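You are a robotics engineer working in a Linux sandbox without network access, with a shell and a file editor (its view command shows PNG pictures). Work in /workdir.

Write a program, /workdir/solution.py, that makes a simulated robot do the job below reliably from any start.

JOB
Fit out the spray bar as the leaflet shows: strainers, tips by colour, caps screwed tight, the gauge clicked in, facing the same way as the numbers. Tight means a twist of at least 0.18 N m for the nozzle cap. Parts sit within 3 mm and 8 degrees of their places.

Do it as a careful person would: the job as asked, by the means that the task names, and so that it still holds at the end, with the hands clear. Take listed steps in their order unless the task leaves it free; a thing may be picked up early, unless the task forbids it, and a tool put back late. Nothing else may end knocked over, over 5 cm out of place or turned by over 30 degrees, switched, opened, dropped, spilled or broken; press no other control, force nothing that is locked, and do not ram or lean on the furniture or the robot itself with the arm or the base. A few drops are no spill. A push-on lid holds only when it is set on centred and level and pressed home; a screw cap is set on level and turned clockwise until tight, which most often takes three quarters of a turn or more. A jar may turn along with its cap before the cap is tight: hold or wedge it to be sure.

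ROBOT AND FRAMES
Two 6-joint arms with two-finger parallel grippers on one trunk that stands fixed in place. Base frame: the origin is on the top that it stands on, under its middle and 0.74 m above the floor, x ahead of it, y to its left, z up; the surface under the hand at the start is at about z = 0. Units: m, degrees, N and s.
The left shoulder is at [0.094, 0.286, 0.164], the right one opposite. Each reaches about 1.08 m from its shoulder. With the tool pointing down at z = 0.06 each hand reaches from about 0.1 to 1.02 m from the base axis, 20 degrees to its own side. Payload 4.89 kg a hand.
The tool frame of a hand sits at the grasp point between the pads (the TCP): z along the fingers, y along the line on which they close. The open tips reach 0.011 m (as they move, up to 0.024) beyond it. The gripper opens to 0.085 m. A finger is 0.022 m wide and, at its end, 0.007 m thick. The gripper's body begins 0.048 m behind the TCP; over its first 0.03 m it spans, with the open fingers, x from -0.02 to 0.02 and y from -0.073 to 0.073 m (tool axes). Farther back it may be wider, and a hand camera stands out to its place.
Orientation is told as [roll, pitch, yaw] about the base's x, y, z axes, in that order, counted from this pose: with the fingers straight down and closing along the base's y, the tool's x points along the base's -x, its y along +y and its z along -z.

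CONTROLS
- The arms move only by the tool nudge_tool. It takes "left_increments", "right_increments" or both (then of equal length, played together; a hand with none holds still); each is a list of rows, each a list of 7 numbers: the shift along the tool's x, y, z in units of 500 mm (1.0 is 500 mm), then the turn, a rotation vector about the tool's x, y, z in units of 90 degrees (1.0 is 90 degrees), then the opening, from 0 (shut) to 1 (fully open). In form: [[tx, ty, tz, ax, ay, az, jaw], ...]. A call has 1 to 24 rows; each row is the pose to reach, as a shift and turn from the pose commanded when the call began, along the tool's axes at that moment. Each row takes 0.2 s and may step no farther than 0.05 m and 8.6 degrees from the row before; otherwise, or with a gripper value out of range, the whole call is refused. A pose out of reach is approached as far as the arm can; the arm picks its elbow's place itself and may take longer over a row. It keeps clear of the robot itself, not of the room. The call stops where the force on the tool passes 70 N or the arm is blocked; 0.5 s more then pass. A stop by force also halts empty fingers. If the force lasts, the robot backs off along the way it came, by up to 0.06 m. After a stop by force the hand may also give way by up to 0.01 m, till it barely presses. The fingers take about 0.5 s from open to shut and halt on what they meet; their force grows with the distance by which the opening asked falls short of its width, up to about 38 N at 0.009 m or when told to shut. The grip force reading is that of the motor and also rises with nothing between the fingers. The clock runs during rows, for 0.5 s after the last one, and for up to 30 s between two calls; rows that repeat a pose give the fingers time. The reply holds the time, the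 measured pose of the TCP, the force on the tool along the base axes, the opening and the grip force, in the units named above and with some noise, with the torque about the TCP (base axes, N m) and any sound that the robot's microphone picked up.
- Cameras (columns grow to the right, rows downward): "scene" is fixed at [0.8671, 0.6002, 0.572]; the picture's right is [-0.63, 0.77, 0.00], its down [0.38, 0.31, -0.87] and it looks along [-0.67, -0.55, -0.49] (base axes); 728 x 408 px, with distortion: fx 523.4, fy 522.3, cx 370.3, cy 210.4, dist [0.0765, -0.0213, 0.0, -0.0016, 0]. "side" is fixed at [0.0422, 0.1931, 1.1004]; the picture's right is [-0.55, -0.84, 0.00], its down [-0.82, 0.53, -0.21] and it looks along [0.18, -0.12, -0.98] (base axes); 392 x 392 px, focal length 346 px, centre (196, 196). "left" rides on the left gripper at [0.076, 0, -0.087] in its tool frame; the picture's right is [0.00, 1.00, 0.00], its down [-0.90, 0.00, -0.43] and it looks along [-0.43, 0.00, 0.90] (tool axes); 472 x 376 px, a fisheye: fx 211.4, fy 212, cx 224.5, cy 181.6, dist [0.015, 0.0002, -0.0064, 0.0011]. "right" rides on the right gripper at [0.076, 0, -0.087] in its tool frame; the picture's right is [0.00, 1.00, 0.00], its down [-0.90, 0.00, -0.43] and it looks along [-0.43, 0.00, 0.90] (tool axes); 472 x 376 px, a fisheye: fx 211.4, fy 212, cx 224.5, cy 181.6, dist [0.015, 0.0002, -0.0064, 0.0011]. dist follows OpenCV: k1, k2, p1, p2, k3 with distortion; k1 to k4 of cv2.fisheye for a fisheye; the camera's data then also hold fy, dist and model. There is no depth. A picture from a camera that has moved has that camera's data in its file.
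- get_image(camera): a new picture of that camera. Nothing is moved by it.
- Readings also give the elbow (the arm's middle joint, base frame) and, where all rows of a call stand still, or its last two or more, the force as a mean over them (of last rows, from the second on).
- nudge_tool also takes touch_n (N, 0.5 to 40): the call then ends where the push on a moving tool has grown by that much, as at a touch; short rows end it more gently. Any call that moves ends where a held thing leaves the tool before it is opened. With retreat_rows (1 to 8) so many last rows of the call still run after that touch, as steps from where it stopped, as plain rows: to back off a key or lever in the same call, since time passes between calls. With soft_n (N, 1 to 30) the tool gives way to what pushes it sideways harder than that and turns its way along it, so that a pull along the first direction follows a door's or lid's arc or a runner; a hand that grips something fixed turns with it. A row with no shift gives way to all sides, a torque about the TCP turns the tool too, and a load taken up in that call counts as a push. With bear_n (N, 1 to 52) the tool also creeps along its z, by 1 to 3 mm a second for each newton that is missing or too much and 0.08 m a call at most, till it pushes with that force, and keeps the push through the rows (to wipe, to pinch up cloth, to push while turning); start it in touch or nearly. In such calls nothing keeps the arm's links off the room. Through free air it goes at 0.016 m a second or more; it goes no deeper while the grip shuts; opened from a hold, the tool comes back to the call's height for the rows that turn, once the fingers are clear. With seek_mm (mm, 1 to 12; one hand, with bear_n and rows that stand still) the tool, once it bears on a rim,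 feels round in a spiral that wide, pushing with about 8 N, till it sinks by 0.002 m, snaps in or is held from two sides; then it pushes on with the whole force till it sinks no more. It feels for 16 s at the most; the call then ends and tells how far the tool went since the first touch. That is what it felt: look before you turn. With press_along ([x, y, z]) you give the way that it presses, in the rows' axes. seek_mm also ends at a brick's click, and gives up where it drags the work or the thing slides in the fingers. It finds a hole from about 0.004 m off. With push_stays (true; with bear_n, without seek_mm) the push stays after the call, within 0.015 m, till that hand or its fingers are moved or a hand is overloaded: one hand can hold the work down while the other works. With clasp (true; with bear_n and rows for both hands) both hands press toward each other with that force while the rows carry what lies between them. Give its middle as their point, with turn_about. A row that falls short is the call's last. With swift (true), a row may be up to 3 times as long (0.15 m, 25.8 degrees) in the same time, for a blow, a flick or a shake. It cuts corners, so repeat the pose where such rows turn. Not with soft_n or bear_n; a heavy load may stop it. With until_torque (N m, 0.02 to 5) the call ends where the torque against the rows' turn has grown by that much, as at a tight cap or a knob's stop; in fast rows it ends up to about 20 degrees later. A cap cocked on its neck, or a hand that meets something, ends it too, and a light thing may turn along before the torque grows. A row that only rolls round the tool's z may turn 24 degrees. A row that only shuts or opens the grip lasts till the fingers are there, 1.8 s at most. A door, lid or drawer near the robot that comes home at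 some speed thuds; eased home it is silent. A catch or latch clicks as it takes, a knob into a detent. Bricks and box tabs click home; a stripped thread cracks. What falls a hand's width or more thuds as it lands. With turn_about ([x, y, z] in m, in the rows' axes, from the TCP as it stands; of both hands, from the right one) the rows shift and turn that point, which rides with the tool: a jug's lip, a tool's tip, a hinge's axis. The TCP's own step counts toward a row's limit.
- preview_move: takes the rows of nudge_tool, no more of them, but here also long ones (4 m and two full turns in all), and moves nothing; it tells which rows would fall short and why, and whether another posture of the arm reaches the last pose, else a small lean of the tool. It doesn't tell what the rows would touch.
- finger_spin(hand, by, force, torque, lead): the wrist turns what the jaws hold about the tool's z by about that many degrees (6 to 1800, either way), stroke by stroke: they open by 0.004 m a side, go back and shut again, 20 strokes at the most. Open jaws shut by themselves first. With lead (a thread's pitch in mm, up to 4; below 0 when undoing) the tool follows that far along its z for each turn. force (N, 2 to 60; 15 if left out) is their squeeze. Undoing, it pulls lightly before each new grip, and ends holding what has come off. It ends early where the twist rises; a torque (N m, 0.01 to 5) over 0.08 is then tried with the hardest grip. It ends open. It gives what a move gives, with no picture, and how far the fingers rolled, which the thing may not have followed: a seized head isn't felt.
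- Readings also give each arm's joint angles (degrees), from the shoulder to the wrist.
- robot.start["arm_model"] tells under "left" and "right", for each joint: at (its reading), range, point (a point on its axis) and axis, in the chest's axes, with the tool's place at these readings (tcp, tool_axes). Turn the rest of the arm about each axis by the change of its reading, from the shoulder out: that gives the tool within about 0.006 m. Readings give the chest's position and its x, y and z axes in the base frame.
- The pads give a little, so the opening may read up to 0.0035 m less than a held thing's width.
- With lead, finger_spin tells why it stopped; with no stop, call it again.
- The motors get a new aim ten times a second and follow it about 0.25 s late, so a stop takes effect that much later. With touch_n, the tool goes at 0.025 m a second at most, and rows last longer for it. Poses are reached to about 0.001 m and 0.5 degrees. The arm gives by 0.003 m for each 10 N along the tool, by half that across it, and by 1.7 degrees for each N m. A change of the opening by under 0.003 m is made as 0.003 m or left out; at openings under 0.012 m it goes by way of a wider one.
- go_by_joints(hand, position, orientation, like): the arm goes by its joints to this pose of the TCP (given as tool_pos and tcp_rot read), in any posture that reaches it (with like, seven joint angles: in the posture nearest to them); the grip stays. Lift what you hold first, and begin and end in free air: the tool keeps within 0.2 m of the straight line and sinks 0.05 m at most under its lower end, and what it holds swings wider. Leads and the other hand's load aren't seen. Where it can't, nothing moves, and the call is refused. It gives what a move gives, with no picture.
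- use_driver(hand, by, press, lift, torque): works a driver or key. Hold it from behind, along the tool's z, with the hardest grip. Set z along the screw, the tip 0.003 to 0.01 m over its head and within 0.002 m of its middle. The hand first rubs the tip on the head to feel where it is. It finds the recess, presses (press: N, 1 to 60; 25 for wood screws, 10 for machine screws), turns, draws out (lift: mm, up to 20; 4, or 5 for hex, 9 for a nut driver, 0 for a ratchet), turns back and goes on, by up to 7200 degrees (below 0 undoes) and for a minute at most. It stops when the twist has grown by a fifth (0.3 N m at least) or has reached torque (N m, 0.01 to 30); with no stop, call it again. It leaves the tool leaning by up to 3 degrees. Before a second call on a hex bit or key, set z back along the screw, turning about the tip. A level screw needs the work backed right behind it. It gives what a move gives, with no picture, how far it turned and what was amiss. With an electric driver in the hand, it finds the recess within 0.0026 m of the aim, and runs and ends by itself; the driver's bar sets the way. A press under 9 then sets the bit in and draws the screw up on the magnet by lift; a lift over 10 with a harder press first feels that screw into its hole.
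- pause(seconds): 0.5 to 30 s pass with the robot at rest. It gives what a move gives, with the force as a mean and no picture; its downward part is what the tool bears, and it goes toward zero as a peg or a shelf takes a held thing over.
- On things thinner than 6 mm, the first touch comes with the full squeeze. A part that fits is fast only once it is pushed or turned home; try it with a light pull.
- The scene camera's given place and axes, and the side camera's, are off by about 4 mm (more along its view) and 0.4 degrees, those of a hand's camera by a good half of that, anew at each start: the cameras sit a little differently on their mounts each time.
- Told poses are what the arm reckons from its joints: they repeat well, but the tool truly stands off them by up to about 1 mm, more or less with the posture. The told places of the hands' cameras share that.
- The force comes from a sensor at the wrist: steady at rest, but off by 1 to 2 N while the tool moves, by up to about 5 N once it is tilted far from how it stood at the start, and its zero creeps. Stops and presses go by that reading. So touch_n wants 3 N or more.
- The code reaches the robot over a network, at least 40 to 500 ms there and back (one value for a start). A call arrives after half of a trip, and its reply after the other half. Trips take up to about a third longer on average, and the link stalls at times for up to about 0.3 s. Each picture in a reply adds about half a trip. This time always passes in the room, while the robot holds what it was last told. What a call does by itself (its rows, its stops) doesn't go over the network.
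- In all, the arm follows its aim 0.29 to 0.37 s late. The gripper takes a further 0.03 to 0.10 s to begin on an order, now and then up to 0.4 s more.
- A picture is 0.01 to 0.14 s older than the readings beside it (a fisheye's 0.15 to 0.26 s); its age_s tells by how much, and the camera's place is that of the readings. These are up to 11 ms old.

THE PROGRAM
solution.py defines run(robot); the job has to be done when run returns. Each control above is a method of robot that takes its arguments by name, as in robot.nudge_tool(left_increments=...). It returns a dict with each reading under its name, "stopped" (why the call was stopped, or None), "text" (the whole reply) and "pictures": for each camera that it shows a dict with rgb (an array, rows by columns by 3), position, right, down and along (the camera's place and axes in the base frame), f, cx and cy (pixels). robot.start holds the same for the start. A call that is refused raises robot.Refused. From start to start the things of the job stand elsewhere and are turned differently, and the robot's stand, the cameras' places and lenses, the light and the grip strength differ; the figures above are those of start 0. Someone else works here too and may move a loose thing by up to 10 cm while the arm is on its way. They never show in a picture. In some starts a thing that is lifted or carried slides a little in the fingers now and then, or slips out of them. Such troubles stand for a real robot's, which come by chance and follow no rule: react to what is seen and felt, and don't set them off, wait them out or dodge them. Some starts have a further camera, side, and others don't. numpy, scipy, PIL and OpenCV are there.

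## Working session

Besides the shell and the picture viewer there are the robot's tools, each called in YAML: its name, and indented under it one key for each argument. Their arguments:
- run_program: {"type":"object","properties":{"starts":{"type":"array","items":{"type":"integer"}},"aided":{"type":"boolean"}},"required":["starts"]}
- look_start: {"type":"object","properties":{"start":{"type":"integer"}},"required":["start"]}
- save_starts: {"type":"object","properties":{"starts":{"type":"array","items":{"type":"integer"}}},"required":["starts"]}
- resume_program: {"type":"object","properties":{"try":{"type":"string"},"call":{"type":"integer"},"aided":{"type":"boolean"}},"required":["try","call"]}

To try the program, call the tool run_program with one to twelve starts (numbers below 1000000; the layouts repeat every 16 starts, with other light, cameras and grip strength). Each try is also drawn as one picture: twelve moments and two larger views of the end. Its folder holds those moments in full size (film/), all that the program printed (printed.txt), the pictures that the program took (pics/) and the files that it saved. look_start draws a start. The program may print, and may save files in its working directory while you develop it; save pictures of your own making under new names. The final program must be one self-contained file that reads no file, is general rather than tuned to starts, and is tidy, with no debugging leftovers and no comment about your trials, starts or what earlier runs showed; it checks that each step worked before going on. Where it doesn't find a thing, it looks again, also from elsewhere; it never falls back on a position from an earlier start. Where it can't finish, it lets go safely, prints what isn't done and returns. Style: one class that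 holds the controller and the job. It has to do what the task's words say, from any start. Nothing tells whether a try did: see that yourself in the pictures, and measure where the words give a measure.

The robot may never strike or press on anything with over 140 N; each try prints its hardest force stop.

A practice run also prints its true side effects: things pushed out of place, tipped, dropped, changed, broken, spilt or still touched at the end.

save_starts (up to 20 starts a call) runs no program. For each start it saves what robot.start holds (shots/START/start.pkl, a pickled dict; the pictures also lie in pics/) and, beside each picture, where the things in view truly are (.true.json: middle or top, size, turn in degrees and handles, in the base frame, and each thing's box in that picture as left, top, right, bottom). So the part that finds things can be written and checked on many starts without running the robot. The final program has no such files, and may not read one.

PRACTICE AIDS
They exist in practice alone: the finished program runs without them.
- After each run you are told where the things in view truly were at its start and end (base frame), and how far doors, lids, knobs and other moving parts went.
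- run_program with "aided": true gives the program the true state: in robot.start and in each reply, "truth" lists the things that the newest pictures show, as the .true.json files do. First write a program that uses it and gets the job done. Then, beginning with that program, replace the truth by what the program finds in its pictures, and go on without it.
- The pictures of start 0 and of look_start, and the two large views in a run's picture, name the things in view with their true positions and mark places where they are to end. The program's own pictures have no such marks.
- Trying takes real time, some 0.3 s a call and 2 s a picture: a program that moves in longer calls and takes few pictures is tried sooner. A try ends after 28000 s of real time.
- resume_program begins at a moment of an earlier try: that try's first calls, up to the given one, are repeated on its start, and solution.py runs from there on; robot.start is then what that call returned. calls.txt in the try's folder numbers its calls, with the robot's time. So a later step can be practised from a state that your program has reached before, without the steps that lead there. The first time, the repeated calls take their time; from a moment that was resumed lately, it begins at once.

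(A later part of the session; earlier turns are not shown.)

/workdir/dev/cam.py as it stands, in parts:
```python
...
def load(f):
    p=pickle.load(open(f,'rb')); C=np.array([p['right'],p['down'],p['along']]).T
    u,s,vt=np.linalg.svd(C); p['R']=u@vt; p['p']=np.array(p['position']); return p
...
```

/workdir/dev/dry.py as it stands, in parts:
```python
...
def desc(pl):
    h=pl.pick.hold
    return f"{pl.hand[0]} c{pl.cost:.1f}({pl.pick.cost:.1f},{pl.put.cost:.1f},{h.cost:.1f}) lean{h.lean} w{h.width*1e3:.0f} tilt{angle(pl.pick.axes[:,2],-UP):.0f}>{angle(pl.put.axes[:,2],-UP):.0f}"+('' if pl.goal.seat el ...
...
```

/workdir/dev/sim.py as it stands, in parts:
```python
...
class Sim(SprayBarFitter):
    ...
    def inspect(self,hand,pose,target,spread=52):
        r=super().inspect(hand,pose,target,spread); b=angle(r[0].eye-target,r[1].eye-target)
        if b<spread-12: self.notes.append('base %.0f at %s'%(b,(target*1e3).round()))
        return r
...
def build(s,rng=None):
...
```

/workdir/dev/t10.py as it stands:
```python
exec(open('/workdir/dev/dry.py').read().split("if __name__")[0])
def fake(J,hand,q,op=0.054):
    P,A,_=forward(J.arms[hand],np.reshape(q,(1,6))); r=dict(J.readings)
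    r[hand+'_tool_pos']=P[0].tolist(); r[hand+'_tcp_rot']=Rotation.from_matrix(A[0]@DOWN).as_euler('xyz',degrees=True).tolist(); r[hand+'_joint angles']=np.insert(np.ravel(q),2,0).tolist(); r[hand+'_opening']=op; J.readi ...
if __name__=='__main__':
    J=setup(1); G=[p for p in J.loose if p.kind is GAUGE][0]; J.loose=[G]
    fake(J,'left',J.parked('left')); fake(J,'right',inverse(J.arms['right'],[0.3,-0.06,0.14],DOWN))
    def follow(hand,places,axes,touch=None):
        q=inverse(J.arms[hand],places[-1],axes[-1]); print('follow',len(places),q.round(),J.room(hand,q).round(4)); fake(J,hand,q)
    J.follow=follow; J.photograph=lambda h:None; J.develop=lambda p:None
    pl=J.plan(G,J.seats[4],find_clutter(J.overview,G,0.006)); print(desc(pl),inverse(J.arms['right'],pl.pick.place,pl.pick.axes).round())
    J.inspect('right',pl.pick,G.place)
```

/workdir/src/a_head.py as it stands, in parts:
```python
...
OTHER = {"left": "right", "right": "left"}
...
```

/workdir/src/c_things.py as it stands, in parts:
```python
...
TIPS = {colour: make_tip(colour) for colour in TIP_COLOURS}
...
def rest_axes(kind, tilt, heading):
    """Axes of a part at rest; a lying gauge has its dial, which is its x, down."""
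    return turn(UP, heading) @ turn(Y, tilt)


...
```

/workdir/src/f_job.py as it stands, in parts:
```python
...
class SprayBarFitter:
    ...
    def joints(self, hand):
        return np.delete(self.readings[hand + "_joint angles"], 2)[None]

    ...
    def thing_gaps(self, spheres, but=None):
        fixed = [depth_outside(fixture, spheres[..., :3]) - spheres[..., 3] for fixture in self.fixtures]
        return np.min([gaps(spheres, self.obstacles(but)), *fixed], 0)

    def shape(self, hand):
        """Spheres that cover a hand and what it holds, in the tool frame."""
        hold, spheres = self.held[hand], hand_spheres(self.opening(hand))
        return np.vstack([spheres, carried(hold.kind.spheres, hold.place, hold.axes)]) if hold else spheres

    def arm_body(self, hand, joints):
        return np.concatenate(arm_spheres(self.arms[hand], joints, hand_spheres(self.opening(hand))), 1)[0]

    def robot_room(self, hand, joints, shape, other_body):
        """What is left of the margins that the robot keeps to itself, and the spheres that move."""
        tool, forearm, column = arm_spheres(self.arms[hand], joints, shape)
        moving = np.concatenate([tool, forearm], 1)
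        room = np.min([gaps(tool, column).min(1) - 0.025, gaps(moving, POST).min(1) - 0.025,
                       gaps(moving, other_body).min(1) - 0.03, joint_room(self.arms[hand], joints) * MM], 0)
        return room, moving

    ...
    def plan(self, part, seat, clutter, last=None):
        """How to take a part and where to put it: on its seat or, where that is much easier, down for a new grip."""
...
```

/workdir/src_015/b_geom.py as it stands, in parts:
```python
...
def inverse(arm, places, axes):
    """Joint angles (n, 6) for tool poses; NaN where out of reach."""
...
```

```bash
cd /workdir && ls runs/020_start76/film runs/020_start78/film; cat dev/t40.py; cat > dev/t48.py <<'E'
exec(open('/workdir/dev/rep.py').read())
import sys
run=sys.argv[1]
for n in sys.argv[2:]:
    d=pickle.load(open(f'/workdir/runs/{run}/p{int(n):03d}.pk','rb'))
    print(n,d['side'],(d['tool'].place*1e3).round(),d['tool'].axes.round(2).T.tolist(),d['opening'])
E
python3 dev/t48.py 020_start76 66 67 68 69; python3 dev/t48.py 020_start78 35 36 37 38 41 42; python3 dev/t40.py 020_start76 67 68 69
```

```text
runs/020_start76/film:
00_0s.png
01_56s.png
02_92s.png
03_139s.png
04_194s.png
05_276s.png
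06_401s.png
07_578s.png
08_811s.png
09_956s.png
10_1147s.png
11_1312s.png

runs/020_start78/film:
00_0s.png
01_55s.png
02_112s.png
03_161s.png
04_228s.png
05_319s.png
06_500s.png
07_722s.png
08_925s.png
09_1116s.png
10_1376s.png
11_1602s.png
# raw pictures: t40 RUN n n n ...
exec(open('/workdir/dev/rep.py').read())
run=sys.argv[1]; ims=[]
for n in map(int,sys.argv[2:]):
    d=pickle.load(open(f'/workdir/runs/{run}/p{n:03d}.pk','rb')); im=cv2.imdecode(d['rgb'],1)[:,:,::-1].copy()
    im=cv2.resize(im,None,fx=1.4,fy=1.4,interpolation=cv2.INTER_CUBIC); cv2.putText(im,str(n),(5,20),0,0.7,(0,255,255),2); ims.append(im)
if len(ims)%2: ims.append(0*ims[0])
cv2.imwrite('v/a.png',np.vstack([np.hstack(ims[i:i+2]) for i in range(0,len(ims),2)]))
66 left [234.  43.  81.] [[0.15, 0.94, 0.3], [0.99, -0.16, -0.0], [0.05, 0.3, -0.95]] 0.0312
67 right [ 485. -113.   76.] [[-0.0, 0.86, 0.51], [1.0, 0.0, -0.0], [-0.0, 0.51, -0.86]] 0.0231
68 right [378. -10. 151.] [[-0.8, -0.59, -0.05], [-0.51, 0.65, 0.56], [-0.3, 0.48, -0.83]] 0.0231
69 right [ 477. -144.   75.] [[-0.82, -0.58, -0.05], [-0.5, 0.65, 0.57], [-0.3, 0.49, -0.82]] 0.0231
35 left [284. 185. 156.] [[1.0, -0.0, 0.0], [-0.0, -1.0, 0.0], [0.0, -0.0, -1.0]] 0.0307
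36 left [285.   4. 155.] [[1.0, -0.0, 0.0], [-0.0, -1.0, 0.0], [0.0, -0.0, -1.0]] 0.0307
37 right [305.   4. 168.] [[0.97, 0.26, -0.0], [0.26, -0.97, 0.0], [-0.0, -0.0, -1.0]] 0.0228
38 right [258. 177. 168.] [[0.96, 0.26, -0.0], [0.26, -0.96, -0.0], [-0.0, 0.0, -1.0]] 0.0228
41 right [240. -92.  98.] [[-0.0, 0.98, -0.18], [1.0, 0.0, -0.0], [-0.0, -0.18, -0.98]] 0.0228
42 right [ 60. -93.  97.] [[0.0, 0.98, -0.17], [1.0, -0.0, 0.01], [0.0, -0.17, -0.98]] 0.0228
```

View /workdir/runs/020_start76/film.png

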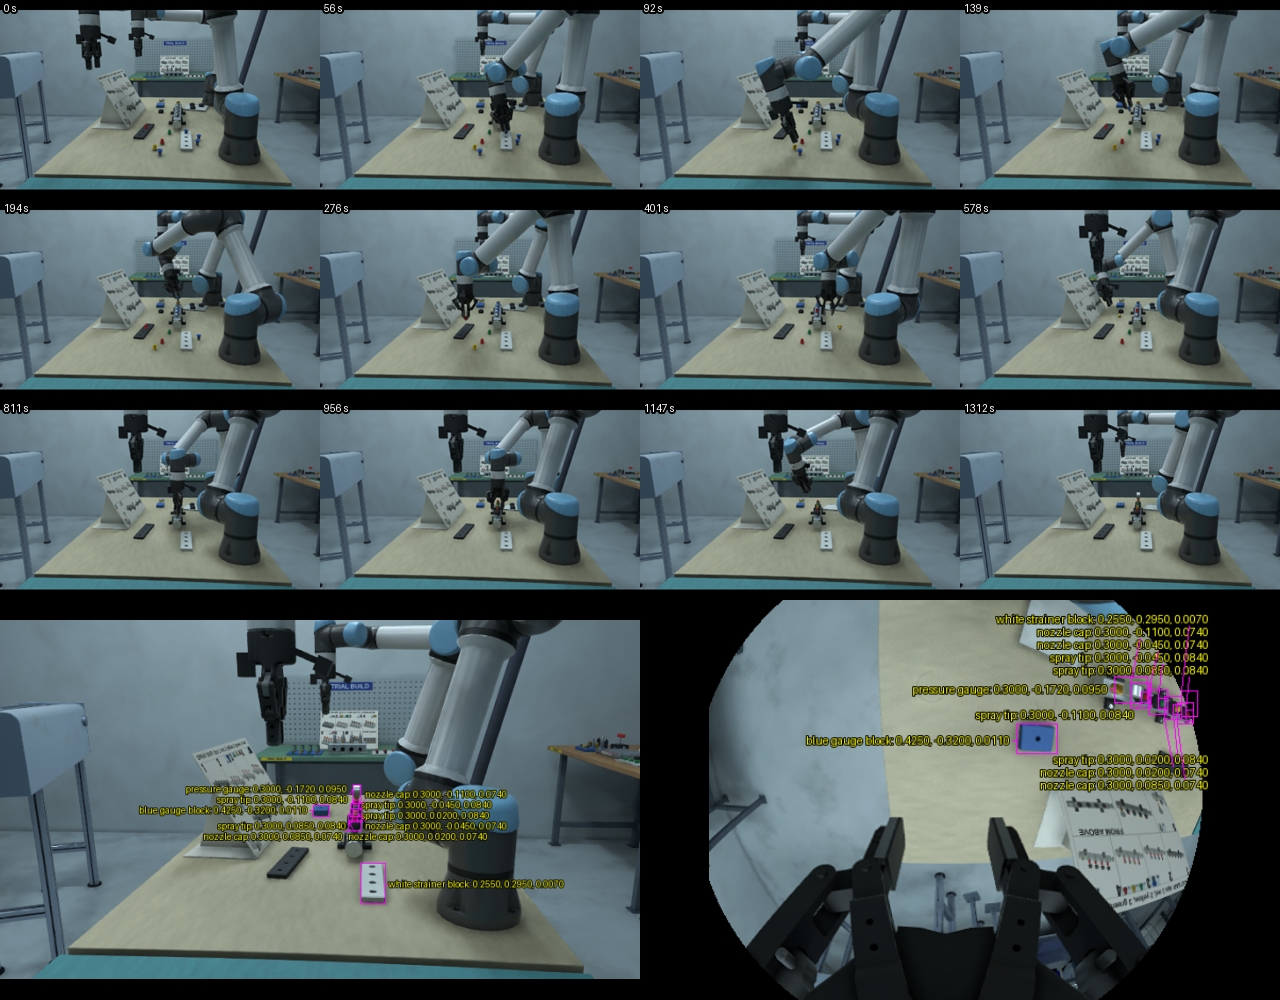

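```bash
cd /workdir && cat dev/offl.py; cat dev/dry.py; cat dev/sim.py; cat dev/t47.py
```

```text
exec(open('/workdir/dev/load.py').read())
st=pickle.load(open('/workdir/shots/0/start.pkl','rb'))
ARMS={h:read_arm(st['arm_model'][h],np.array(st['chest position'])) for h in HANDS}
LENS=make_lens(st['pictures']['left'])
def tool_of(last,h): return Record(place=np.array(last[h+'_tool_pos']),axes=Rotation.from_euler('xyz',last[h+'_tcp_rot'],degrees=True).as_matrix()@DOWN)
def mk(p,h,off=np.zeros(3),solids=()):
    last=p['last']; tool=tool_of(last,h); op=last[h+'_opening']
    lens=make_lens(p)
    shot=Record(lens=lens,eye=placed(CAMERA_EYE+off,tool),axes=tool.axes@CAMERA_AXES,tool=tool,opening=op,rgb=p['rgb'])
    shot.sight=(lens.sight@shot.axes.T).astype(np.float32)
    hs=hand_spheres(op).copy(); hs[:,:3]=placed(hs[:,:3],tool)
    shot.hand=lens.outside|np.isfinite(np.min([solid_distance(shot,solid(placed(c,tool))) for c in gripper_pieces(op)],0))
    sp=[POST+[0,0,0,0.02]]
    for k in HANDS:
        t=tool_of(last,k); g=arm_spheres(ARMS[k],inverse(ARMS[k],t.place,t.axes),hand_spheres(last[k+'_opening']))
        sp+=[x[0] for x in (g[1:] if k==h else g)]
    shot.depth=np.min([sphere_distance(shot,np.vstack(sp))]+[solid_distance(shot,s) for s in solids],0)
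    g=shot.eye[:2]-shot.sight[...,:2]*(shot.eye[2]/np.minimum(shot.sight[...,2:],-1e-3))
    table=((g>TABLE_LOW)&(g<TABLE_HIGH)).all(-1)&~shot.hand&np.isinf(shot.depth)
    shot.layers=split_layers(p['rgb'],np.median(p['rgb'][table],0).astype(np.float32))
    return shot
def ld(f): return pickle.load(open(f,'rb'))
def draw(shot,pts,im=None,col=(0,255,255),sc=1):
    if im is None: im=cv2.resize(shot.rgb[:,:,::-1],None,fx=sc,fy=sc,interpolation=cv2.INTER_CUBIC)
    for u,v in project(shot,np.reshape(pts,(-1,3))): cv2.circle(im,(int(((u+.5)*sc-.5)*16),int(((v+.5)*sc-.5)*16)),10,col,-1,cv2.LINE_AA,4)
    return im

def scene_solids(lf,bar):
    return [solid(placed(LEAFLET,lf),0.003)]+[solid(placed(b,bar),0.001) for b in (BAR_BODY,*BAR_FEET,*BAR_INLET)]+[solid(placed(drum(12,50,76)+Y*y,bar)) for y in NECK_PLACES+(0,)]
def panel(shot,kind,part,half=None,n=200):
    c=project(shot,part.place); r=int((kind.reach+0.008)/norm(part.place-shot.eye)*212*1.15)+2
    x0,y0=int(c[0])-r,int(c[1])-r; sc=n/(2*r)
    M=np.array([[sc,0,-(x0-.5)*sc-.5],[0,sc,-(y0-.5)*sc-.5]])
    im=cv2.warpAffine(shot.rgb[:,:,::-1].copy(),M,(n,n),flags=cv2.INTER_CUBIC)
    al=np.zeros(shot.rgb.shape,np.uint8)
    for i,pn in enumerate(kind.paints): al[...,1+i]=shot.layers[pn]*255
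    al[...,0]=shot.hand*160+np.isfinite(shot.depth)*90
    al=cv2.warpAffine(al,M,(n,n),flags=cv2.INTER_LINEAR)
    for pn,pc in kind.pieces:
        if pn:
            uv=project(shot,placed(pc,part))@M[:,:2].T+M[:,2]; h=cv2.convexHull((uv*16).astype(np.int32))
            cv2.polylines(al,[h],True,(255,255,255),1,cv2.LINE_AA,4)
    return np.hstack([im,al])
OFF0={'left':np.array([-2.1,2.5,3.0])*MM,'right':np.array([-0.9,-1.2,3.9])*MM}
exec(open('/workdir/dev/offl.py').read())
from truth import things
def truth_part(t):
    n=t['name']; kind={'nozzle strainer':STRAINER,'spray tip':TIPS['red'],'nozzle cap':CAP,'pressure gauge':GAUGE}.get(n)
    if not kind: return None
    tl=t['tilt'] if t['tilt']>3 else 0
    ax=turn(UP,t['yaw']-90)@turn(Y,tl)
    if kind is GAUGE and tl==0: ax=turn(UP,t['yaw']-90)
    c=np.array(t['centre'],float); c[2]=max(c[2]-0.0005,stand_height(kind,ax))
    return Record(kind=kind,place=c,axes=ax,tilt=tl)
def setup(s):
    offs,lf,bar=pickle.load(open(f'data/s{s}/scene.pk','rb'))
    shots=[mk(ld(f'data/s{s}/{h}{k}.pkl'),h,offs[h]) for h in HANDS for k in (0,1)]
    bar=find_bar(shots)
    J=SprayBarFitter(Record(start=st)); J.floor=0.035
    J.overview=[mk(ld(f'data/s{s}/{h}{k}.pkl'),h,offs[h],scene_solids(lf,bar)) for h in HANDS for k in (0,1)]
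    J.fixtures=[solid(placed(LEAFLET,lf),0.003)]+[solid(placed(b,bar),0.001) for b in (BAR_BODY,*BAR_FEET,*BAR_INLET)]
    for y in NECK_PLACES+(0,):
        p=placed(np.array([0,y,NECK_TOP]),bar); J.seats.append(Record(place=p,axes=bar.axes@turn(UP,180),spheres=np.array([[*(p-UP*0.008),0.0135]])))
    J.loose=[p for p in map(truth_part,things(s)) if p]
    for i,p in enumerate(J.loose):
        if p.kind.round and p.tilt:
            q=max((locate(J.overview,k,placed(k.middle,p),[min(k.rests,key=lambda t:abs(t-p.tilt))]) for k in (TIPS.values() if 'tip' in p.kind.name else [p.kind])),key=lambda f:f.match)
            h=np.degrees(np.arctan2(q.axes[1,2],q.axes[0,2])); p.axes=rest_axes(p.kind,p.tilt,h)
    if s==6:
        for p in J.loose:
            if p.kind is GAUGE: p.axes=p.axes@turn(UP,180)
    return J
def desc(pl):
    h=pl.pick.hold
    return f"{pl.hand[0]} c{pl.cost:.1f}({pl.pick.cost:.1f},{pl.put.cost:.1f},{h.cost:.1f}) lean{h.lean} w{h.width*1e3:.0f} tilt{angle(pl.pick.axes[:,2],-UP):.0f}>{angle(pl.put.axes[:,2],-UP):.0f}"+('' if pl.goal.seat else f" STAGE {pl.goal.place.round(2)} t{angle(pl.goal.axes[:,2],UP):.0f}")
if __name__=='__main__':
  for s in map(int,sys.argv[1:]):
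    t0=time.time(); J=setup(s); print('==',s,'setup %.1f'%(time.time()-t0),J.seats[4].place.round(3),np.array(J.free_spots())[:,:2].round(2).tolist()); t0=time.time(); n={}
    for kind in (STRAINER,TIPS['red'],CAP,GAUGE):
        for i,p in enumerate([p for p in J.loose if p.kind is kind]):
            seat=J.seats[4 if kind is GAUGE else i]; t1=time.time()
            try:
                pl=J.plan(p,seat,find_clutter(J.overview,p,0.004)); d=desc(pl)
                if pl.cost>4.5 or kind is GAUGE: print('  ',kind.name,(p.place*1e3).round().astype(int),p.tilt,d,'%.1fs'%(time.time()-t1))
            except RuntimeError as e: print('  FAIL',kind.name,p.place,p.tilt,e)
            J.loose=[q for q in J.loose if q is not p]; seat.spheres=np.vstack([seat.spheres,carried(kind.spheres,seat.place+UP*kind.seat,np.eye(3))])
    print('   t',round(time.time()-t0,1))
# kinematic dry run of the whole job; usage: sim.py [-move] layouts...
exec(open('/workdir/dev/t10.py').read().split("if __name__ ")[0].rsplit("if __name__",1)[0])
_clutter=find_clutter
class Sim(SprayBarFitter):
    def set(self,hand,**k):
        self.readings={**self.readings,**{hand+'_'+a:b for a,b in k.items()}}
    def follow(self,hand,places,axes,touch=None):
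        q=inverse(self.arms[hand],places,axes); assert np.isfinite(q).all()
        op=self.jaws[hand] or self.opening(hand); fake(self,hand,q[-1],op); self.rows+=len(places); return False
    def grip(self,hand,op):
        self.jaws[hand]=min(op,FULL_OPENING); self.set(hand,opening=self.jaws[hand] or self.width)
    def close_on(self,hand,pick): self.width=pick.hold.width; super().close_on(hand,pick)
    def photograph(self,hand): return Record(eye=placed(CAMERA_EYE,self.tool(hand)))
    def develop(self,p): return p
    def inspect(self,hand,pose,target,spread=52):
        r=super().inspect(hand,pose,target,spread); b=angle(r[0].eye-target,r[1].eye-target)
        if b<spread-12: self.notes.append('base %.0f at %s'%(b,(target*1e3).round()))
        return r
    def take_stock(self,photos): pass
    def find_again(self,shots,part): return 0
    def find_seat(self,shots,seat): return seat.place
    def feel_in(self,*a): return True
    def click_in(self,*a): return True
    def spin(self,*a): return 600,True
    def report(self,n): self.notes.append(self.steps[0].name+': '+n)
    def insert(self,hand,goal,like): super().insert(hand,goal,like); goal.seat.has=goal.kind
    def is_seated(self,goal):
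        super().is_seated(goal); return getattr(goal.seat,'has',None) is goal.kind
    def fetch(self,part,seat):
        pl=super().fetch(part,seat)
        if pl.cost>6.5: self.notes.append(f'{self.steps[0].name} {(part.place*1e3).round().astype(int)} '+desc(pl))
        return pl
find_held=lambda shots,h:Record(**{**vars(h),"match":1})
find_upright=lambda shots,kind,place,rise:Record(match=1,place=place)
def build(s,rng=None):
    global find_clutter
    J=setup(s); J.__class__=Sim; J.rows=0; J.notes=[]
    for x in J.seats: x.done=[]; x.doubtful=False
    tips=[p for p in J.loose if 'tip' in p.kind.name]
    for p in tips:
        k=max(TIPS.values(),key=lambda k:agreement(gather(J.overview,k,p.place,True),Record(kind=k,place=p.place,axes=p.axes))); p.kind=k
    for p in J.loose: p.tries=0; p.home=Record(**vars(p))
    def fc(shots,part,margin):
        # parts already taken away still show in the overview: blank them
        S=J.overview
        gone=[p.home for p in J.all if not any(p is q for q in J.loose) or p.home.place is not p.place]
        S=[Record(**{**vars(x),'hand':np.any([x.hand]+[J.sil(i,x,g) for g in gone],0)}) for i,x in enumerate(S)]
        return _clutter(S,part,0.005)
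    memo={}
    J.sil=lambda i,x,g: memo[i,id(g)] if (i,id(g)) in memo else memo.setdefault((i,id(g)),silhouette(x,g,0.005))
    J.all=list(J.loose); find_clutter=fc
    for h in HANDS: fake(J,h,J.parked(h),0.085)
    return J
if __name__=='__main__':
  for s in map(int,sys.argv[1:]):
    t0=time.time(); J=build(s)
    try: J.work()
    except RuntimeError as e: J.notes.append('STOP '+str(e))
    try: [J.park(h) for h in HANDS]
    except RuntimeError as e: J.notes.append('PARK '+str(e))
    print('==',s,'rows',J.rows,'t %.0f'%(time.time()-t0)); [print('    ',n) for n in J.notes]; sys.stdout.flush()
exec(open('/workdir/dev/sim.py').read().split("if __name__=='__main__':\n  for s")[0])
exec(open('/workdir/dev/rep.py').read().split("\n",1)[1])
J=build(0); find_clutter=_clutter
run='015_start48'
lf=find_leaflet([shot(run,n) for n in (1,2,3,4)]); print(lf.place,lf.match)
def shot2(n):
    s=shot(run,n); _J.fixtures=[solid(placed(LEAFLET,lf),0.003)]+_J.fixtures[1:]
    return _J.develop(Record(side=s.side,rgb=s.rgb,tool=s.tool,opening=s.opening,body=s.body,hold=None))
S=[shot2(n) for n in (39,40,41,42)]
J.fixtures=_J.fixtures
for a,b in zip(J.seats,_J.seats): a.place=b.place; a.spheres=b.spheres
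for sp in find_spots(S,'blue',STRAINER.radius,0.016,6):
    p=locate(S,STRAINER,sp,(0,)); print(sp,p.place.round(3),'%.2f'%p.match)
J.loose=[p for p in J.loose if p.kind is not STRAINER]
for tl,hd,x in ((0,0,.536),(180,0,.536),(80,90,.536),(80,0,.532),(80,180,.532),(80,45,.532)):
    ax=rest_axes(STRAINER,tl,hd); part=Record(kind=STRAINER,place=np.array([x,0.094,stand_height(STRAINER,ax)]),axes=ax); J.loose.append(part)
    try:
        pl=J.plan(part,J.seats[3],find_clutter(S,part,0.004)); print(tl,hd,desc(pl))
        J.jaws[pl.hand]=0.031; J.park(OTHER[pl.hand]); J.inspect(pl.hand,pl.pick,part.place); J.close_on(pl.hand,pl.pick); print(J.notes)
    except RuntimeError as e: print(tl,hd,e)
    J.loose.pop()
print('cap flips')
for x,y in ((0.2,-0.25),(0.42,-0.15),(0.2,0.3)):
    part=Record(kind=CAP,place=np.array([x,y,0.0095]),axes=turn(X,180)); J.regrips=0
    for k in range(4):
        pl=J.plan(part,J.seats[2],()); print('  ',desc(pl))
        if pl.goal.seat: break
        part=pl.goal; J.regrips+=1
```

```bash
cd /workdir && cat dev/t10.py | head -30; cat > dev/t49.py <<'E'
# replay the travel between two poses with the scene of a picture; prints the path
exec(open('/workdir/dev/sim.py').read().split("if __name__=='__main__':\n  for s")[0])
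exec(open('/workdir/dev/rep.py').read().split("\n",1)[1])
def scene(run,n,layout):
    J=build(layout); d=pickle.load(open(f'/workdir/runs/{run}/p{n:03d}.pk','rb'))
    J.fixtures=d['fixtures']; J.loose=[]
    for a,(p,s) in zip(J.seats,d['seats']): a.place=p; a.spheres=s
    return J,d
def verbose(J):
    def follow(hand,places,axes,touch=None):
        q=inverse(J.arms[hand],places,axes)
        for p,a,j in zip(places,axes,q):
            other=J.arm_body(OTHER[hand],J.joints(OTHER[hand])); r,m=J.robot_room(hand,j[None],J.shape(hand),other)
            print('  ',(p*1e3).round(),j.round(),'robot %.0f things %.0f'%(r[0]*1e3,J.thing_gaps(m).min()*1e3))
        return Sim.follow(J,hand,places,axes,touch)
    J.follow=follow
if __name__=='__main__':
    J,d=scene('020_start76',67,12); verbose(J)
    t=d['tool']; part=Record(kind=TIPS['yellow'],place=np.array([.405,-.06,.0114]),axes=rest_axes(TIPS['yellow'],41,270)); J.loose=[part]
    J.jaws['right']=.0231
    pl=J.plan(part,J.seats[1],()); print(desc(pl),pl.pick.axes.T.round(2))
    J.inspect(pl.hand,pl.pick,part.place)
    J,d=scene('020_start78',36,14); verbose(J)
    part=Record(kind=TIPS['red'],place=np.array([.18,-.09,.012]),axes=np.eye(3)); J.loose=[part]; J.jaws['right']=.0231
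    pl=J.plan(part,J.seats[0],()); print(desc(pl),pl.pick.axes.T.round(2))
    J.inspect(pl.hand,pl.pick,part.place)
E
python3 dev/t49.py
```

```text
exec(open('/workdir/dev/dry.py').read().split("if __name__")[0])
def fake(J,hand,q,op=0.054):
    P,A,_=forward(J.arms[hand],np.reshape(q,(1,6))); r=dict(J.readings)
    r[hand+'_tool_pos']=P[0].tolist(); r[hand+'_tcp_rot']=Rotation.from_matrix(A[0]@DOWN).as_euler('xyz',degrees=True).tolist(); r[hand+'_joint angles']=np.insert(np.ravel(q),2,0).tolist(); r[hand+'_opening']=op; J.readings=r
if __name__=='__main__':
    J=setup(1); G=[p for p in J.loose if p.kind is GAUGE][0]; J.loose=[G]
    fake(J,'left',J.parked('left')); fake(J,'right',inverse(J.arms['right'],[0.3,-0.06,0.14],DOWN))
    def follow(hand,places,axes,touch=None):
        q=inverse(J.arms[hand],places[-1],axes[-1]); print('follow',len(places),q.round(),J.room(hand,q).round(4)); fake(J,hand,q)
    J.follow=follow; J.photograph=lambda h:None; J.develop=lambda p:None
    pl=J.plan(G,J.seats[4],find_clutter(J.overview,G,0.006)); print(desc(pl),inverse(J.arms['right'],pl.pick.place,pl.pick.axes).round())
    J.inspect('right',pl.pick,G.place)
r c0.9(0.8,0.1,0.0) lean10 w13 tilt31>10 [[-0.   -0.86 -0.52]
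 [-1.    0.    0.  ]
 [ 0.    0.52 -0.86]]
   [ 444. -481.  332.] [-31. -18. 107.  90.  88. -37.] robot 50 things 197
   [ 466. -459.  315.] [-27. -16. 109.  94.  86. -40.] robot 48 things 173
   [ 486. -434.  297.] [-24. -14. 110.  97.  83. -44.] robot 47 things 153
   [ 503. -407.  279.] [-21. -12. 111. 101.  81. -47.] robot 46 things 134
   [ 516. -377.  261.] [-18.  -9. 113. 105.  79. -50.] robot 44 things 119
   [ 527. -346.  243.] [-15.  -7. 114. 109.  77. -53.] robot 43 things 100
   [ 533. -314.  226.] [-12.  -5. 115. 113.  74. -57.] robot 42 things 63
   [ 537. -281.  209.] [ -8.  -3. 116. 117.  72. -60.] robot 41 things 31
   [ 537. -247.  192.] [ -5.  -1. 118. 121.  70. -63.] robot 39 things 23
   [ 533. -214.  176.] [ -2.   1. 119. 124.  68. -66.] robot 38 things 19
   [ 526. -181.  160.] [  1.   3. 120. 128.  66. -69.] robot 37 things 19
   [ 515. -148.  145.] [  4.   5. 121. 132.  64. -72.] robot 36 things 22
   [ 502. -116.  131.] [  7.   7. 123. 135.  62. -76.] robot 34 things 28
   [485. -86. 117.] [ 10.   9. 124. 139.  60. -79.] robot 33 things 38
   [485. -86. 117.] [ 10.   9. 124. 139.  60. -79.] robot 33 things 38
   [485. -86. 117.] [ 10.   9. 124. 139.  60. -79.] robot 33 things 38
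   [449. -83. 115.] [ 11.   6. 129. 141.  60. -77.] robot 28 things 69
   [413. -82. 111.] [ 12.   3. 134. 143.  60. -76.] robot 23 things 60
   [376. -82. 106.] [ 14.  -1. 138. 146.  60. -74.] robot 19 things 34
   [341. -83. 100.] [ 15.  -4. 143. 148.  60. -73.] robot 14 things 18
   [305. -86.  92.] [ 16.  -8. 148. 150.  60. -72.] robot 9 things 9
   [305. -86.  92.] [ 16.  -8. 148. 150.  60. -72.] robot 9 things 9
   [305. -86.  92.] [ 16.  -8. 148. 150.  60. -72.] robot 9 things 9
r c0.3(0.3,0.1,0.0) lean10 w13 tilt10>10 [[-0.49 -0.85  0.17]
 [-0.87  0.5   0.  ]
 [-0.09 -0.15 -0.98]]
   [ 432. -471.  330.] [-28. -19. 108.  88.  90. -33.] robot 49 things 254
   [ 441. -441.  310.] [-23. -17. 110.  91.  91. -32.] robot 47 things 224
   [ 446. -409.  291.] [-18. -16. 111.  93.  91. -32.] robot 46 things 194
   [ 448. -378.  272.] [-13. -15. 113.  96.  91. -31.] robot 44 things 165
   [ 446. -346.  253.] [ -8. -13. 115.  98.  92. -30.] robot 42 things 137
   [ 440. -314.  234.] [ -3. -12. 117. 100.  92. -29.] robot 40 things 110
   [ 430. -283.  215.] [  2. -11. 118. 103.  92. -29.] robot 39 things 88
   [ 418. -253.  197.] [  7. -10. 120. 105.  92. -28.] robot 37 things 72
   [ 402. -225.  179.] [ 12.  -8. 122. 107.  93. -27.] robot 35 things 85
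   [ 383. -198.  161.] [ 16.  -7. 123. 110.  93. -27.] robot 34 things 82
   [ 361. -174.  143.] [ 21.  -6. 125. 112.  93. -26.] robot 32 things 59
   [ 336. -152.  126.] [ 26.  -4. 127. 114.  93. -25.] robot 30 things 29
   [ 309. -133.  109.] [ 31.  -3. 128. 117.  94. -25.] robot 29 things 22
   [ 280. -117.   92.] [ 36.  -2. 130. 119.  94. -24.] robot 27 things 19
   [ 280. -117.   92.] [ 36.  -2. 130. 119.  94. -24.] robot 27 things 19
   [ 280. -117.   92.] [ 36.  -2. 130. 119.  94. -24.] robot 27 things 19
   [253. -93.  92.] [ 41.  -1. 129. 119.  93. -19.] robot 28 things 11
   [223. -72.  92.] [ 46.  -1. 129. 119.  92. -14.] robot 28 things 32
   [192. -54.  92.] [ 51.   0. 128. 118.  91.  -9.] robot 29 things 47
   [158. -39.  92.] [ 56.   1. 127. 118.  91.  -4.] robot 30 things 52
   [124. -27.  92.] [ 61.   1. 127. 118.  90.   1.] robot 30 things 72
   [124. -27.  92.] [ 61.   1. 127. 118.  90.   1.] robot 30 things 72
   [124. -27.  92.] [ 61.   1. 127. 118.  90.   1.] robot 30 things 72
```

```bash
cd /workdir && ls runs | tail -20 | tr '\n' ' '; for d in runs/01[6-9]*; do echo "--- $d"; head -3 $d/calls.txt; wc -l < $d/calls.txt; cat $d/printed.txt | head -20 | cut -c1-200; done; ls dev
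```

```text
015_start56 015_start59 015_start62 015_start63 016_start52 017_start55 018_start53 019_start53 020_start64 020_start65 020_start66 020_start67 020_start68 020_start69 020_start71 020_start73 020_start74 020_start76 020_start77 020_start78 --- runs/016_start52
1 2.9 s nudge_tool
2 4.2 s nudge_tool
3 7.0 s nudge_tool
345
start 1038.3 [0.3176, -0.1618, 0.1313] [52.1, -27.0, 149.2] F [0.6, -0.8, 0.5] 0.0389 stopped in row 12 (right hand): the force on the tool changed by as much as was asked; the commanded pose now lies
    [([0.301, -0.172, 0.107], 1, -91.0)]
push 1041.1 [0.3181, -0.1614, 0.1193] [53.3, -27.5, 148.7] F [1.9, 0.6, 25.5] 0.0389 None ['heard: snap']
    [([0.301, -0.172, 0.095], 2, -91.0)]
push 1044.0 [0.3181, -0.1614, 0.1191] [53.7, -27.5, 148.6] F [0.8, -0.3, 30.4] 0.0389 None []
    [([0.301, -0.172, 0.095], 2, -91.0)]
--- runs/017_start55
1 3.0 s nudge_tool
2 4.6 s nudge_tool
3 8.1 s nudge_tool
391
start 1255.2 [0.3154, -0.2686, 0.1277] [50.5, -37.8, 143.5] F [0.8, 1.9, 0.9] 0.0397 stopped in row 13 (right hand): the force on the tool changed by as much as was asked; the commanded pose now lies 
    [([0.301, -0.272, 0.107], 3, -91.0)]
push 1258.7 [0.3162, -0.2681, 0.1156] [51.5, -38.1, 142.4] F [0.9, 0.9, 25.1] 0.0397 None ['heard: snap']
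    [([0.302, -0.272, 0.095], 3, -91.0)]
push 1262.3 [0.3162, -0.2681, 0.1155] [51.6, -38.1, 142.4] F [2.4, 0.5, 28.6] 0.0397 None []
    [([0.302, -0.272, 0.095], 3, -91.0)]
--- runs/018_start53
1 2.7 s nudge_tool
2 4.4 s nudge_tool
3 7.3 s nudge_tool
407
start 1249.3 [0.3158, -0.1686, 0.1274] [37.8, -33.7, 156.3] F [2.1, 0.6, 0.2] 0.0401 stopped in row 14 (right hand): the force on the tool changed by as much as was asked; the commanded pose now lies 
    [([0.3, -0.172, 0.105], 1, -91.0)]
push 1252.5 [0.3167, -0.1684, 0.1162] [39.5, -35.0, 155.4] F [-0.8, -0.5, 25.5] 0.0401 None ['heard: snap']
    [([0.3, -0.172, 0.095], 1, -90.0)]
push 1255.6 [0.3162, -0.1686, 0.1159] [39.5, -35.1, 155.4] F [1.1, 1.0, 28.6] 0.0401 None []
    [([0.3, -0.172, 0.095], 1, -90.0)]
--- runs/019_start53
1 2.7 s nudge_tool
2 4.4 s nudge_tool
3 7.3 s nudge_tool
414
touch 1255.9 [0.3198, -0.1641, 0.1314] [37.2, -33.9, 156.6] F [1.4, 1.0, 1.4] stopped in row 11 (right hand): the force on the tool change [] [([0.304, -0.168, 0.109], 1, -91.0)]
push 1259.1 [0.3212, -0.1648, 0.1293] [40.8, -35.8, 154.8] F [2.3, -1.6, 28.0]  [] [([0.305, -0.168, 0.109], 2, -90.0)]
seek 1276.5 [0.3495, -0.1529, 0.0657] [30.3, -34.8, 163.9] F [3.3, -0.3, 5.0]  ['uch: [0.0287, 0.0119, -0.0638]'] [([0.327, -0.149, 0.069], 68, -101.0)]
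push 1279.6 [0.3515, -0.153, 0.0587] [29.1, -37.2, 164.7] F [3.9, -2.7, 26.2]  [] [([0.33, -0.148, 0.064], 77, -101.0)]
pull 1283.2 [0.3514, -0.1528, 0.0592] [29.1, -36.3, 164.7] F [6.5, -0.6, 8.2]  [] [([0.329, -0.148, 0.065], 77, -101.0)]
ba0.py
ba1.py
ba2.py
base.py
bench.py
bl.sh
build.sh
cam.py
dry.py
ed.py
exp1.py
exp2.py
exp3.py
exp4.py
exp_head.py
fcal.py
fit0.py
g.py
kin.py
lay.py
load.py
log.py
mont.py
offl.py
old_c_cam.py
rep.py
selfc.py
selfc2.py
show.sh
sim.py
t1.py
t10.py
t11.py
t12.py
t13.py
t14.py
t15.py
t16.py
t17.py
t18.py
t19.py
t2.py
t20.py
t21.py
t22.py
t23.py
t24.py
t25.py
t26.py
t27.py
t28.py
t29.py
t3.py
t30.py
t31.py
t32.py
t33.py
t34.py
t35.py
t36.py
t37.py
t38.py
t39.py
t4.py
t40.py
t41.py
t42.py
t43.py
t44.py
t45.py
t46.py
t47.py
t48.py
t49.py
t5.py
t6.py
t7.py
t8.py
t9.py
truth.py
x_push.py
```

```bash
cd /workdir && cat dev/x_push.py; cat runs/017_start55/solution.py | head -40; tail -3 runs/018_start53/calls.txt
```

```text
import numpy as np
from scipy.spatial.transform import Rotation
DOWN=np.diag([-1.,1,-1]); H='right'
def run(robot):
    st=[robot.start]
    def show(tag,r):
        st[0]=r; t=robot.get_image(camera=H).get('truth'); t=t if isinstance(t,list) else t['things']
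        print(tag,r['clock'],r[H+'_tool_pos'],r[H+'_tcp_rot'],'F',r[H+'_wrist_force'],(r['stopped'] or '')[:60],[l[-30:] for l in r['text'].split('\n') if 'heard' in l or 'went' in l],[(x['centre'],x['tilt'],x['yaw']) for x in t if 'pressure' in x['name']])
        return 'snap' in r['text']
    def A(): return Rotation.from_euler('xyz',st[0][H+'_tcp_rot'],degrees=True).as_matrix()@DOWN
    def go(v,n,**k):
        st[0]=robot.nudge_tool(**{H+'_increments':[[*(np.array(v)*min((i+1)/n,1)@A()/0.5),0,0,0,0] for i in range(n+(0 if k else 2))]},**k); return st[0]
    go([0,0,0.012],4); go([0.0035,0.0045,0],2); show('touch',go([0,0,-0.02],18,touch_n=5))
    push=lambda: show('push',robot.nudge_tool(**{H+'_increments':[[0]*7]*10},bear_n=30,press_along=(-A()[2]).tolist(),soft_n=3))
    if not push():
        if not show('seek',robot.nudge_tool(**{H+'_increments':[[0]*7]*2},bear_n=30,press_along=(-A()[2]).tolist(),seek_mm=7)): push()
    show('pull',go([0,0,0.006],12,touch_n=8))
import numpy as np
from scipy.spatial.transform import Rotation
DOWN=np.diag([-1.,1,-1]); H='right'
def run(robot):
    r=robot.start
    def show(tag,r):
        print(tag,r['clock'],r[H+'_tool_pos'],r[H+'_tcp_rot'],'F',r[H+'_wrist_force'],r[H+'_opening'],r['stopped'],[l for l in r['text'].split('\n') if 'heard' in l or 'went' in l])
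    def truth():
        t=robot.get_image(camera=H).get('truth'); t=t if isinstance(t,list) else t['things']
        print('   ',[(x['centre'],x['tilt'],x['yaw']) for x in t if 'pressure' in x['name']])
    show('start',r); truth()
    A=Rotation.from_euler('xyz',r[H+'_tcp_rot'],degrees=True).as_matrix()@DOWN
    down=(-A[2]).tolist()
    for k in range(2):
        r=robot.nudge_tool(**{H+'_increments':[[0]*7]*10},bear_n=30,press_along=down,**EXTRA); show('push',r); truth()
EXTRA=dict(soft_n=3)
405 1252.7 s get_image
406 1255.6 s nudge_tool
407 1255.8 s get_image
```

```bash
cd /workdir && cat > solution.py <<'E'
import numpy as np
from scipy.spatial.transform import Rotation
DOWN=np.diag([-1.,1,-1]); H='right'
def run(robot):
    st=[robot.start]
    def show(tag,r):
        st[0]=r; t=robot.get_image(camera=H).get('truth'); t=t if isinstance(t,list) else t['things']
        print(tag,r['clock'],r[H+'_tool_pos'],r[H+'_tcp_rot'],'F',r[H+'_wrist_force'],'T',r[H+'_wrist_torque'],(r['stopped'] or '')[:200],[l[-30:] for l in r['text'].split('\n') if 'heard' in l or 'went' in l],[(x['centre'],x['tilt'],x['yaw']) for x in t if 'pressure' in x['name']])
    def A(): return Rotation.from_euler('xyz',st[0][H+'_tcp_rot'],degrees=True).as_matrix()@DOWN
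    show('start',robot.start)
    show('push',robot.nudge_tool(**{H+'_increments':[[0]*7]*12},bear_n=30,press_along=(-A()[2]).tolist(),soft_n=3))
    show('pause',robot.pause(seconds=1))
    show('open',robot.nudge_tool(**{H+'_increments':[[0]*6+[0.05/0.085]]*2}))
    show('pause',robot.pause(seconds=1))
    show('back',robot.nudge_tool(**{H+'_increments':[[0,0,-min(k,4)/4*0.09,0,0,0,0.05/0.085] for k in range(1,7)]}))
    show('pause',robot.pause(seconds=1))
E
```

```text
(no output)
```

resume_program:
  try: "015_start53"
  call: 402
  aided: true

```text
start 53: the program ran to its end; ended at 1264 s after 13 calls; force stops 0; side effects: none; picture: runs/021_start53/film.png
truly, at the start (base frame, m): nozzle strainer middle [0.301, 0.429, 0.012], turned -154.0 degrees; spray tip middle [0.278, 0.175, 0.012], turned -33.0 degrees; nozzle strainer middle [0.276, 0.225, 0.012], turned 97.0 degrees; spray tip middle [0.532, 0.358, 0.012], turned -78.0 degrees; nozzle strainer middle [0.16, 0.247, 0.017], turned -68.0 degrees; spray tip middle [0.424, 0.225, 0.012], turned 74.0 degrees; nozzle strainer middle [0.177, 0.202, 0.017], turned -68.0 degrees; spray tip middle [0.542, 0.271, 0.012], turned -39.0 degrees; nozzle cap middle [0.201, -0.289, 0.018], turned -117.0 degrees; nozzle cap middle [0.181, -0.364, 0.018], turned 69.0 degrees; nozzle cap middle [0.288, -0.265, 0.01], turned 21.0 degrees; nozzle cap middle [0.414, -0.431, 0.01], turned -103.0 degrees; pressure gauge middle [0.557, -0.336, 0.011], turned 125.0 degrees; leaflet middle [0.583, 0.014, 0.133], turned -83.0 degrees; blue gauge block middle [0.425, -0.32, 0.011], turned -90.0 degrees; black tip block middle [0.345, 0.295, 0.006], turned -90.0 degrees
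truly, at the end (base frame, m): spray tip middle [0.3, 0.085, 0.084], turned -49.0 degrees; spray tip middle [0.3, 0.02, 0.084], turned -154.0 degrees; spray tip middle [0.3, -0.044, 0.084], turned -137.0 degrees; spray tip middle [0.3, -0.11, 0.084], turned -144.0 degrees; nozzle cap middle [0.3, -0.11, 0.074], turned 159.0 degrees; nozzle cap middle [0.3, 0.085, 0.074], turned -43.0 degrees; nozzle cap middle [0.3, -0.045, 0.074], turned 102.0 degrees; nozzle cap middle [0.3, 0.02, 0.074], turned 25.0 degrees; pressure gauge middle [0.3, -0.172, 0.095], turned -90.0 degrees; blue gauge block middle [0.425, -0.32, 0.011], turned -90.0 degrees; white kitting board middle [0.215, -0.331, 0.006], turned -117.0 degrees; leaflet middle [0.583, 0.014, 0.133], turned -83.0 degrees; black tip block middle [0.345, 0.295, 0.006], turned -90.0 degrees
start 1249.3 [0.3158, -0.1686, 0.1274] [37.8, -33.7, 156.3] F [2.1, 0.6, 0.2] T [-0.02, 0.2, -0.03] stopped in row 14 (right hand): the force on the tool changed by as much as was asked; the commanded pose now lies on the row's line, as far along as the tool got [] [([0.3, -0.172, 0.105], 1, -91.0)]
push 1252.9 [0.3165, -0.1687, 0.1157] [40.0, -35.5, 154.9] F [0.4, 0.5, 28.3] T [-0.32, 0.63, 0.01]  ['heard: snap'] [([0.3, -0.172, 0.095], 1, -90.0)]
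pause 1254.8 [0.3164, -0.1687, 0.1157] [40.1, -35.5, 154.9] F [0.2, 0.1, 28.7] T [-0.28, 0.61, -0.02]  [] [([0.3, -0.172, 0.095], 1, -90.0)]
open 1257.4 [0.3164, -0.1687, 0.1157] [40.2, -35.5, 154.8] F [2.1, 1.6, 0.7] T [-0.02, 0.2, 0.0]  [] [([0.3, -0.172, 0.095], 1, -90.0)]
pause 1259.4 [0.3164, -0.1687, 0.1157] [40.2, -35.5, 154.8] F [1.9, 1.3, 0.5] T [-0.01, 0.2, -0.01]  [] [([0.3, -0.172, 0.095], 1, -90.0)]
back 1261.8 [0.3456, -0.1511, 0.1369] [39.5, -35.1, 155.2] F [2.0, 1.3, 0.1] T [-0.05, 0.24, -0.04]  [] [([0.3, -0.172, 0.095], 1, -90.0)]
pause 1263.8 [0.3456, -0.1511, 0.1368] [39.5, -35.1, 155.2] F [1.8, 1.2, 0.3] T [-0.03, 0.21, -0.03]  [] [([0.3, -0.172, 0.095], 1, -90.0)]
```

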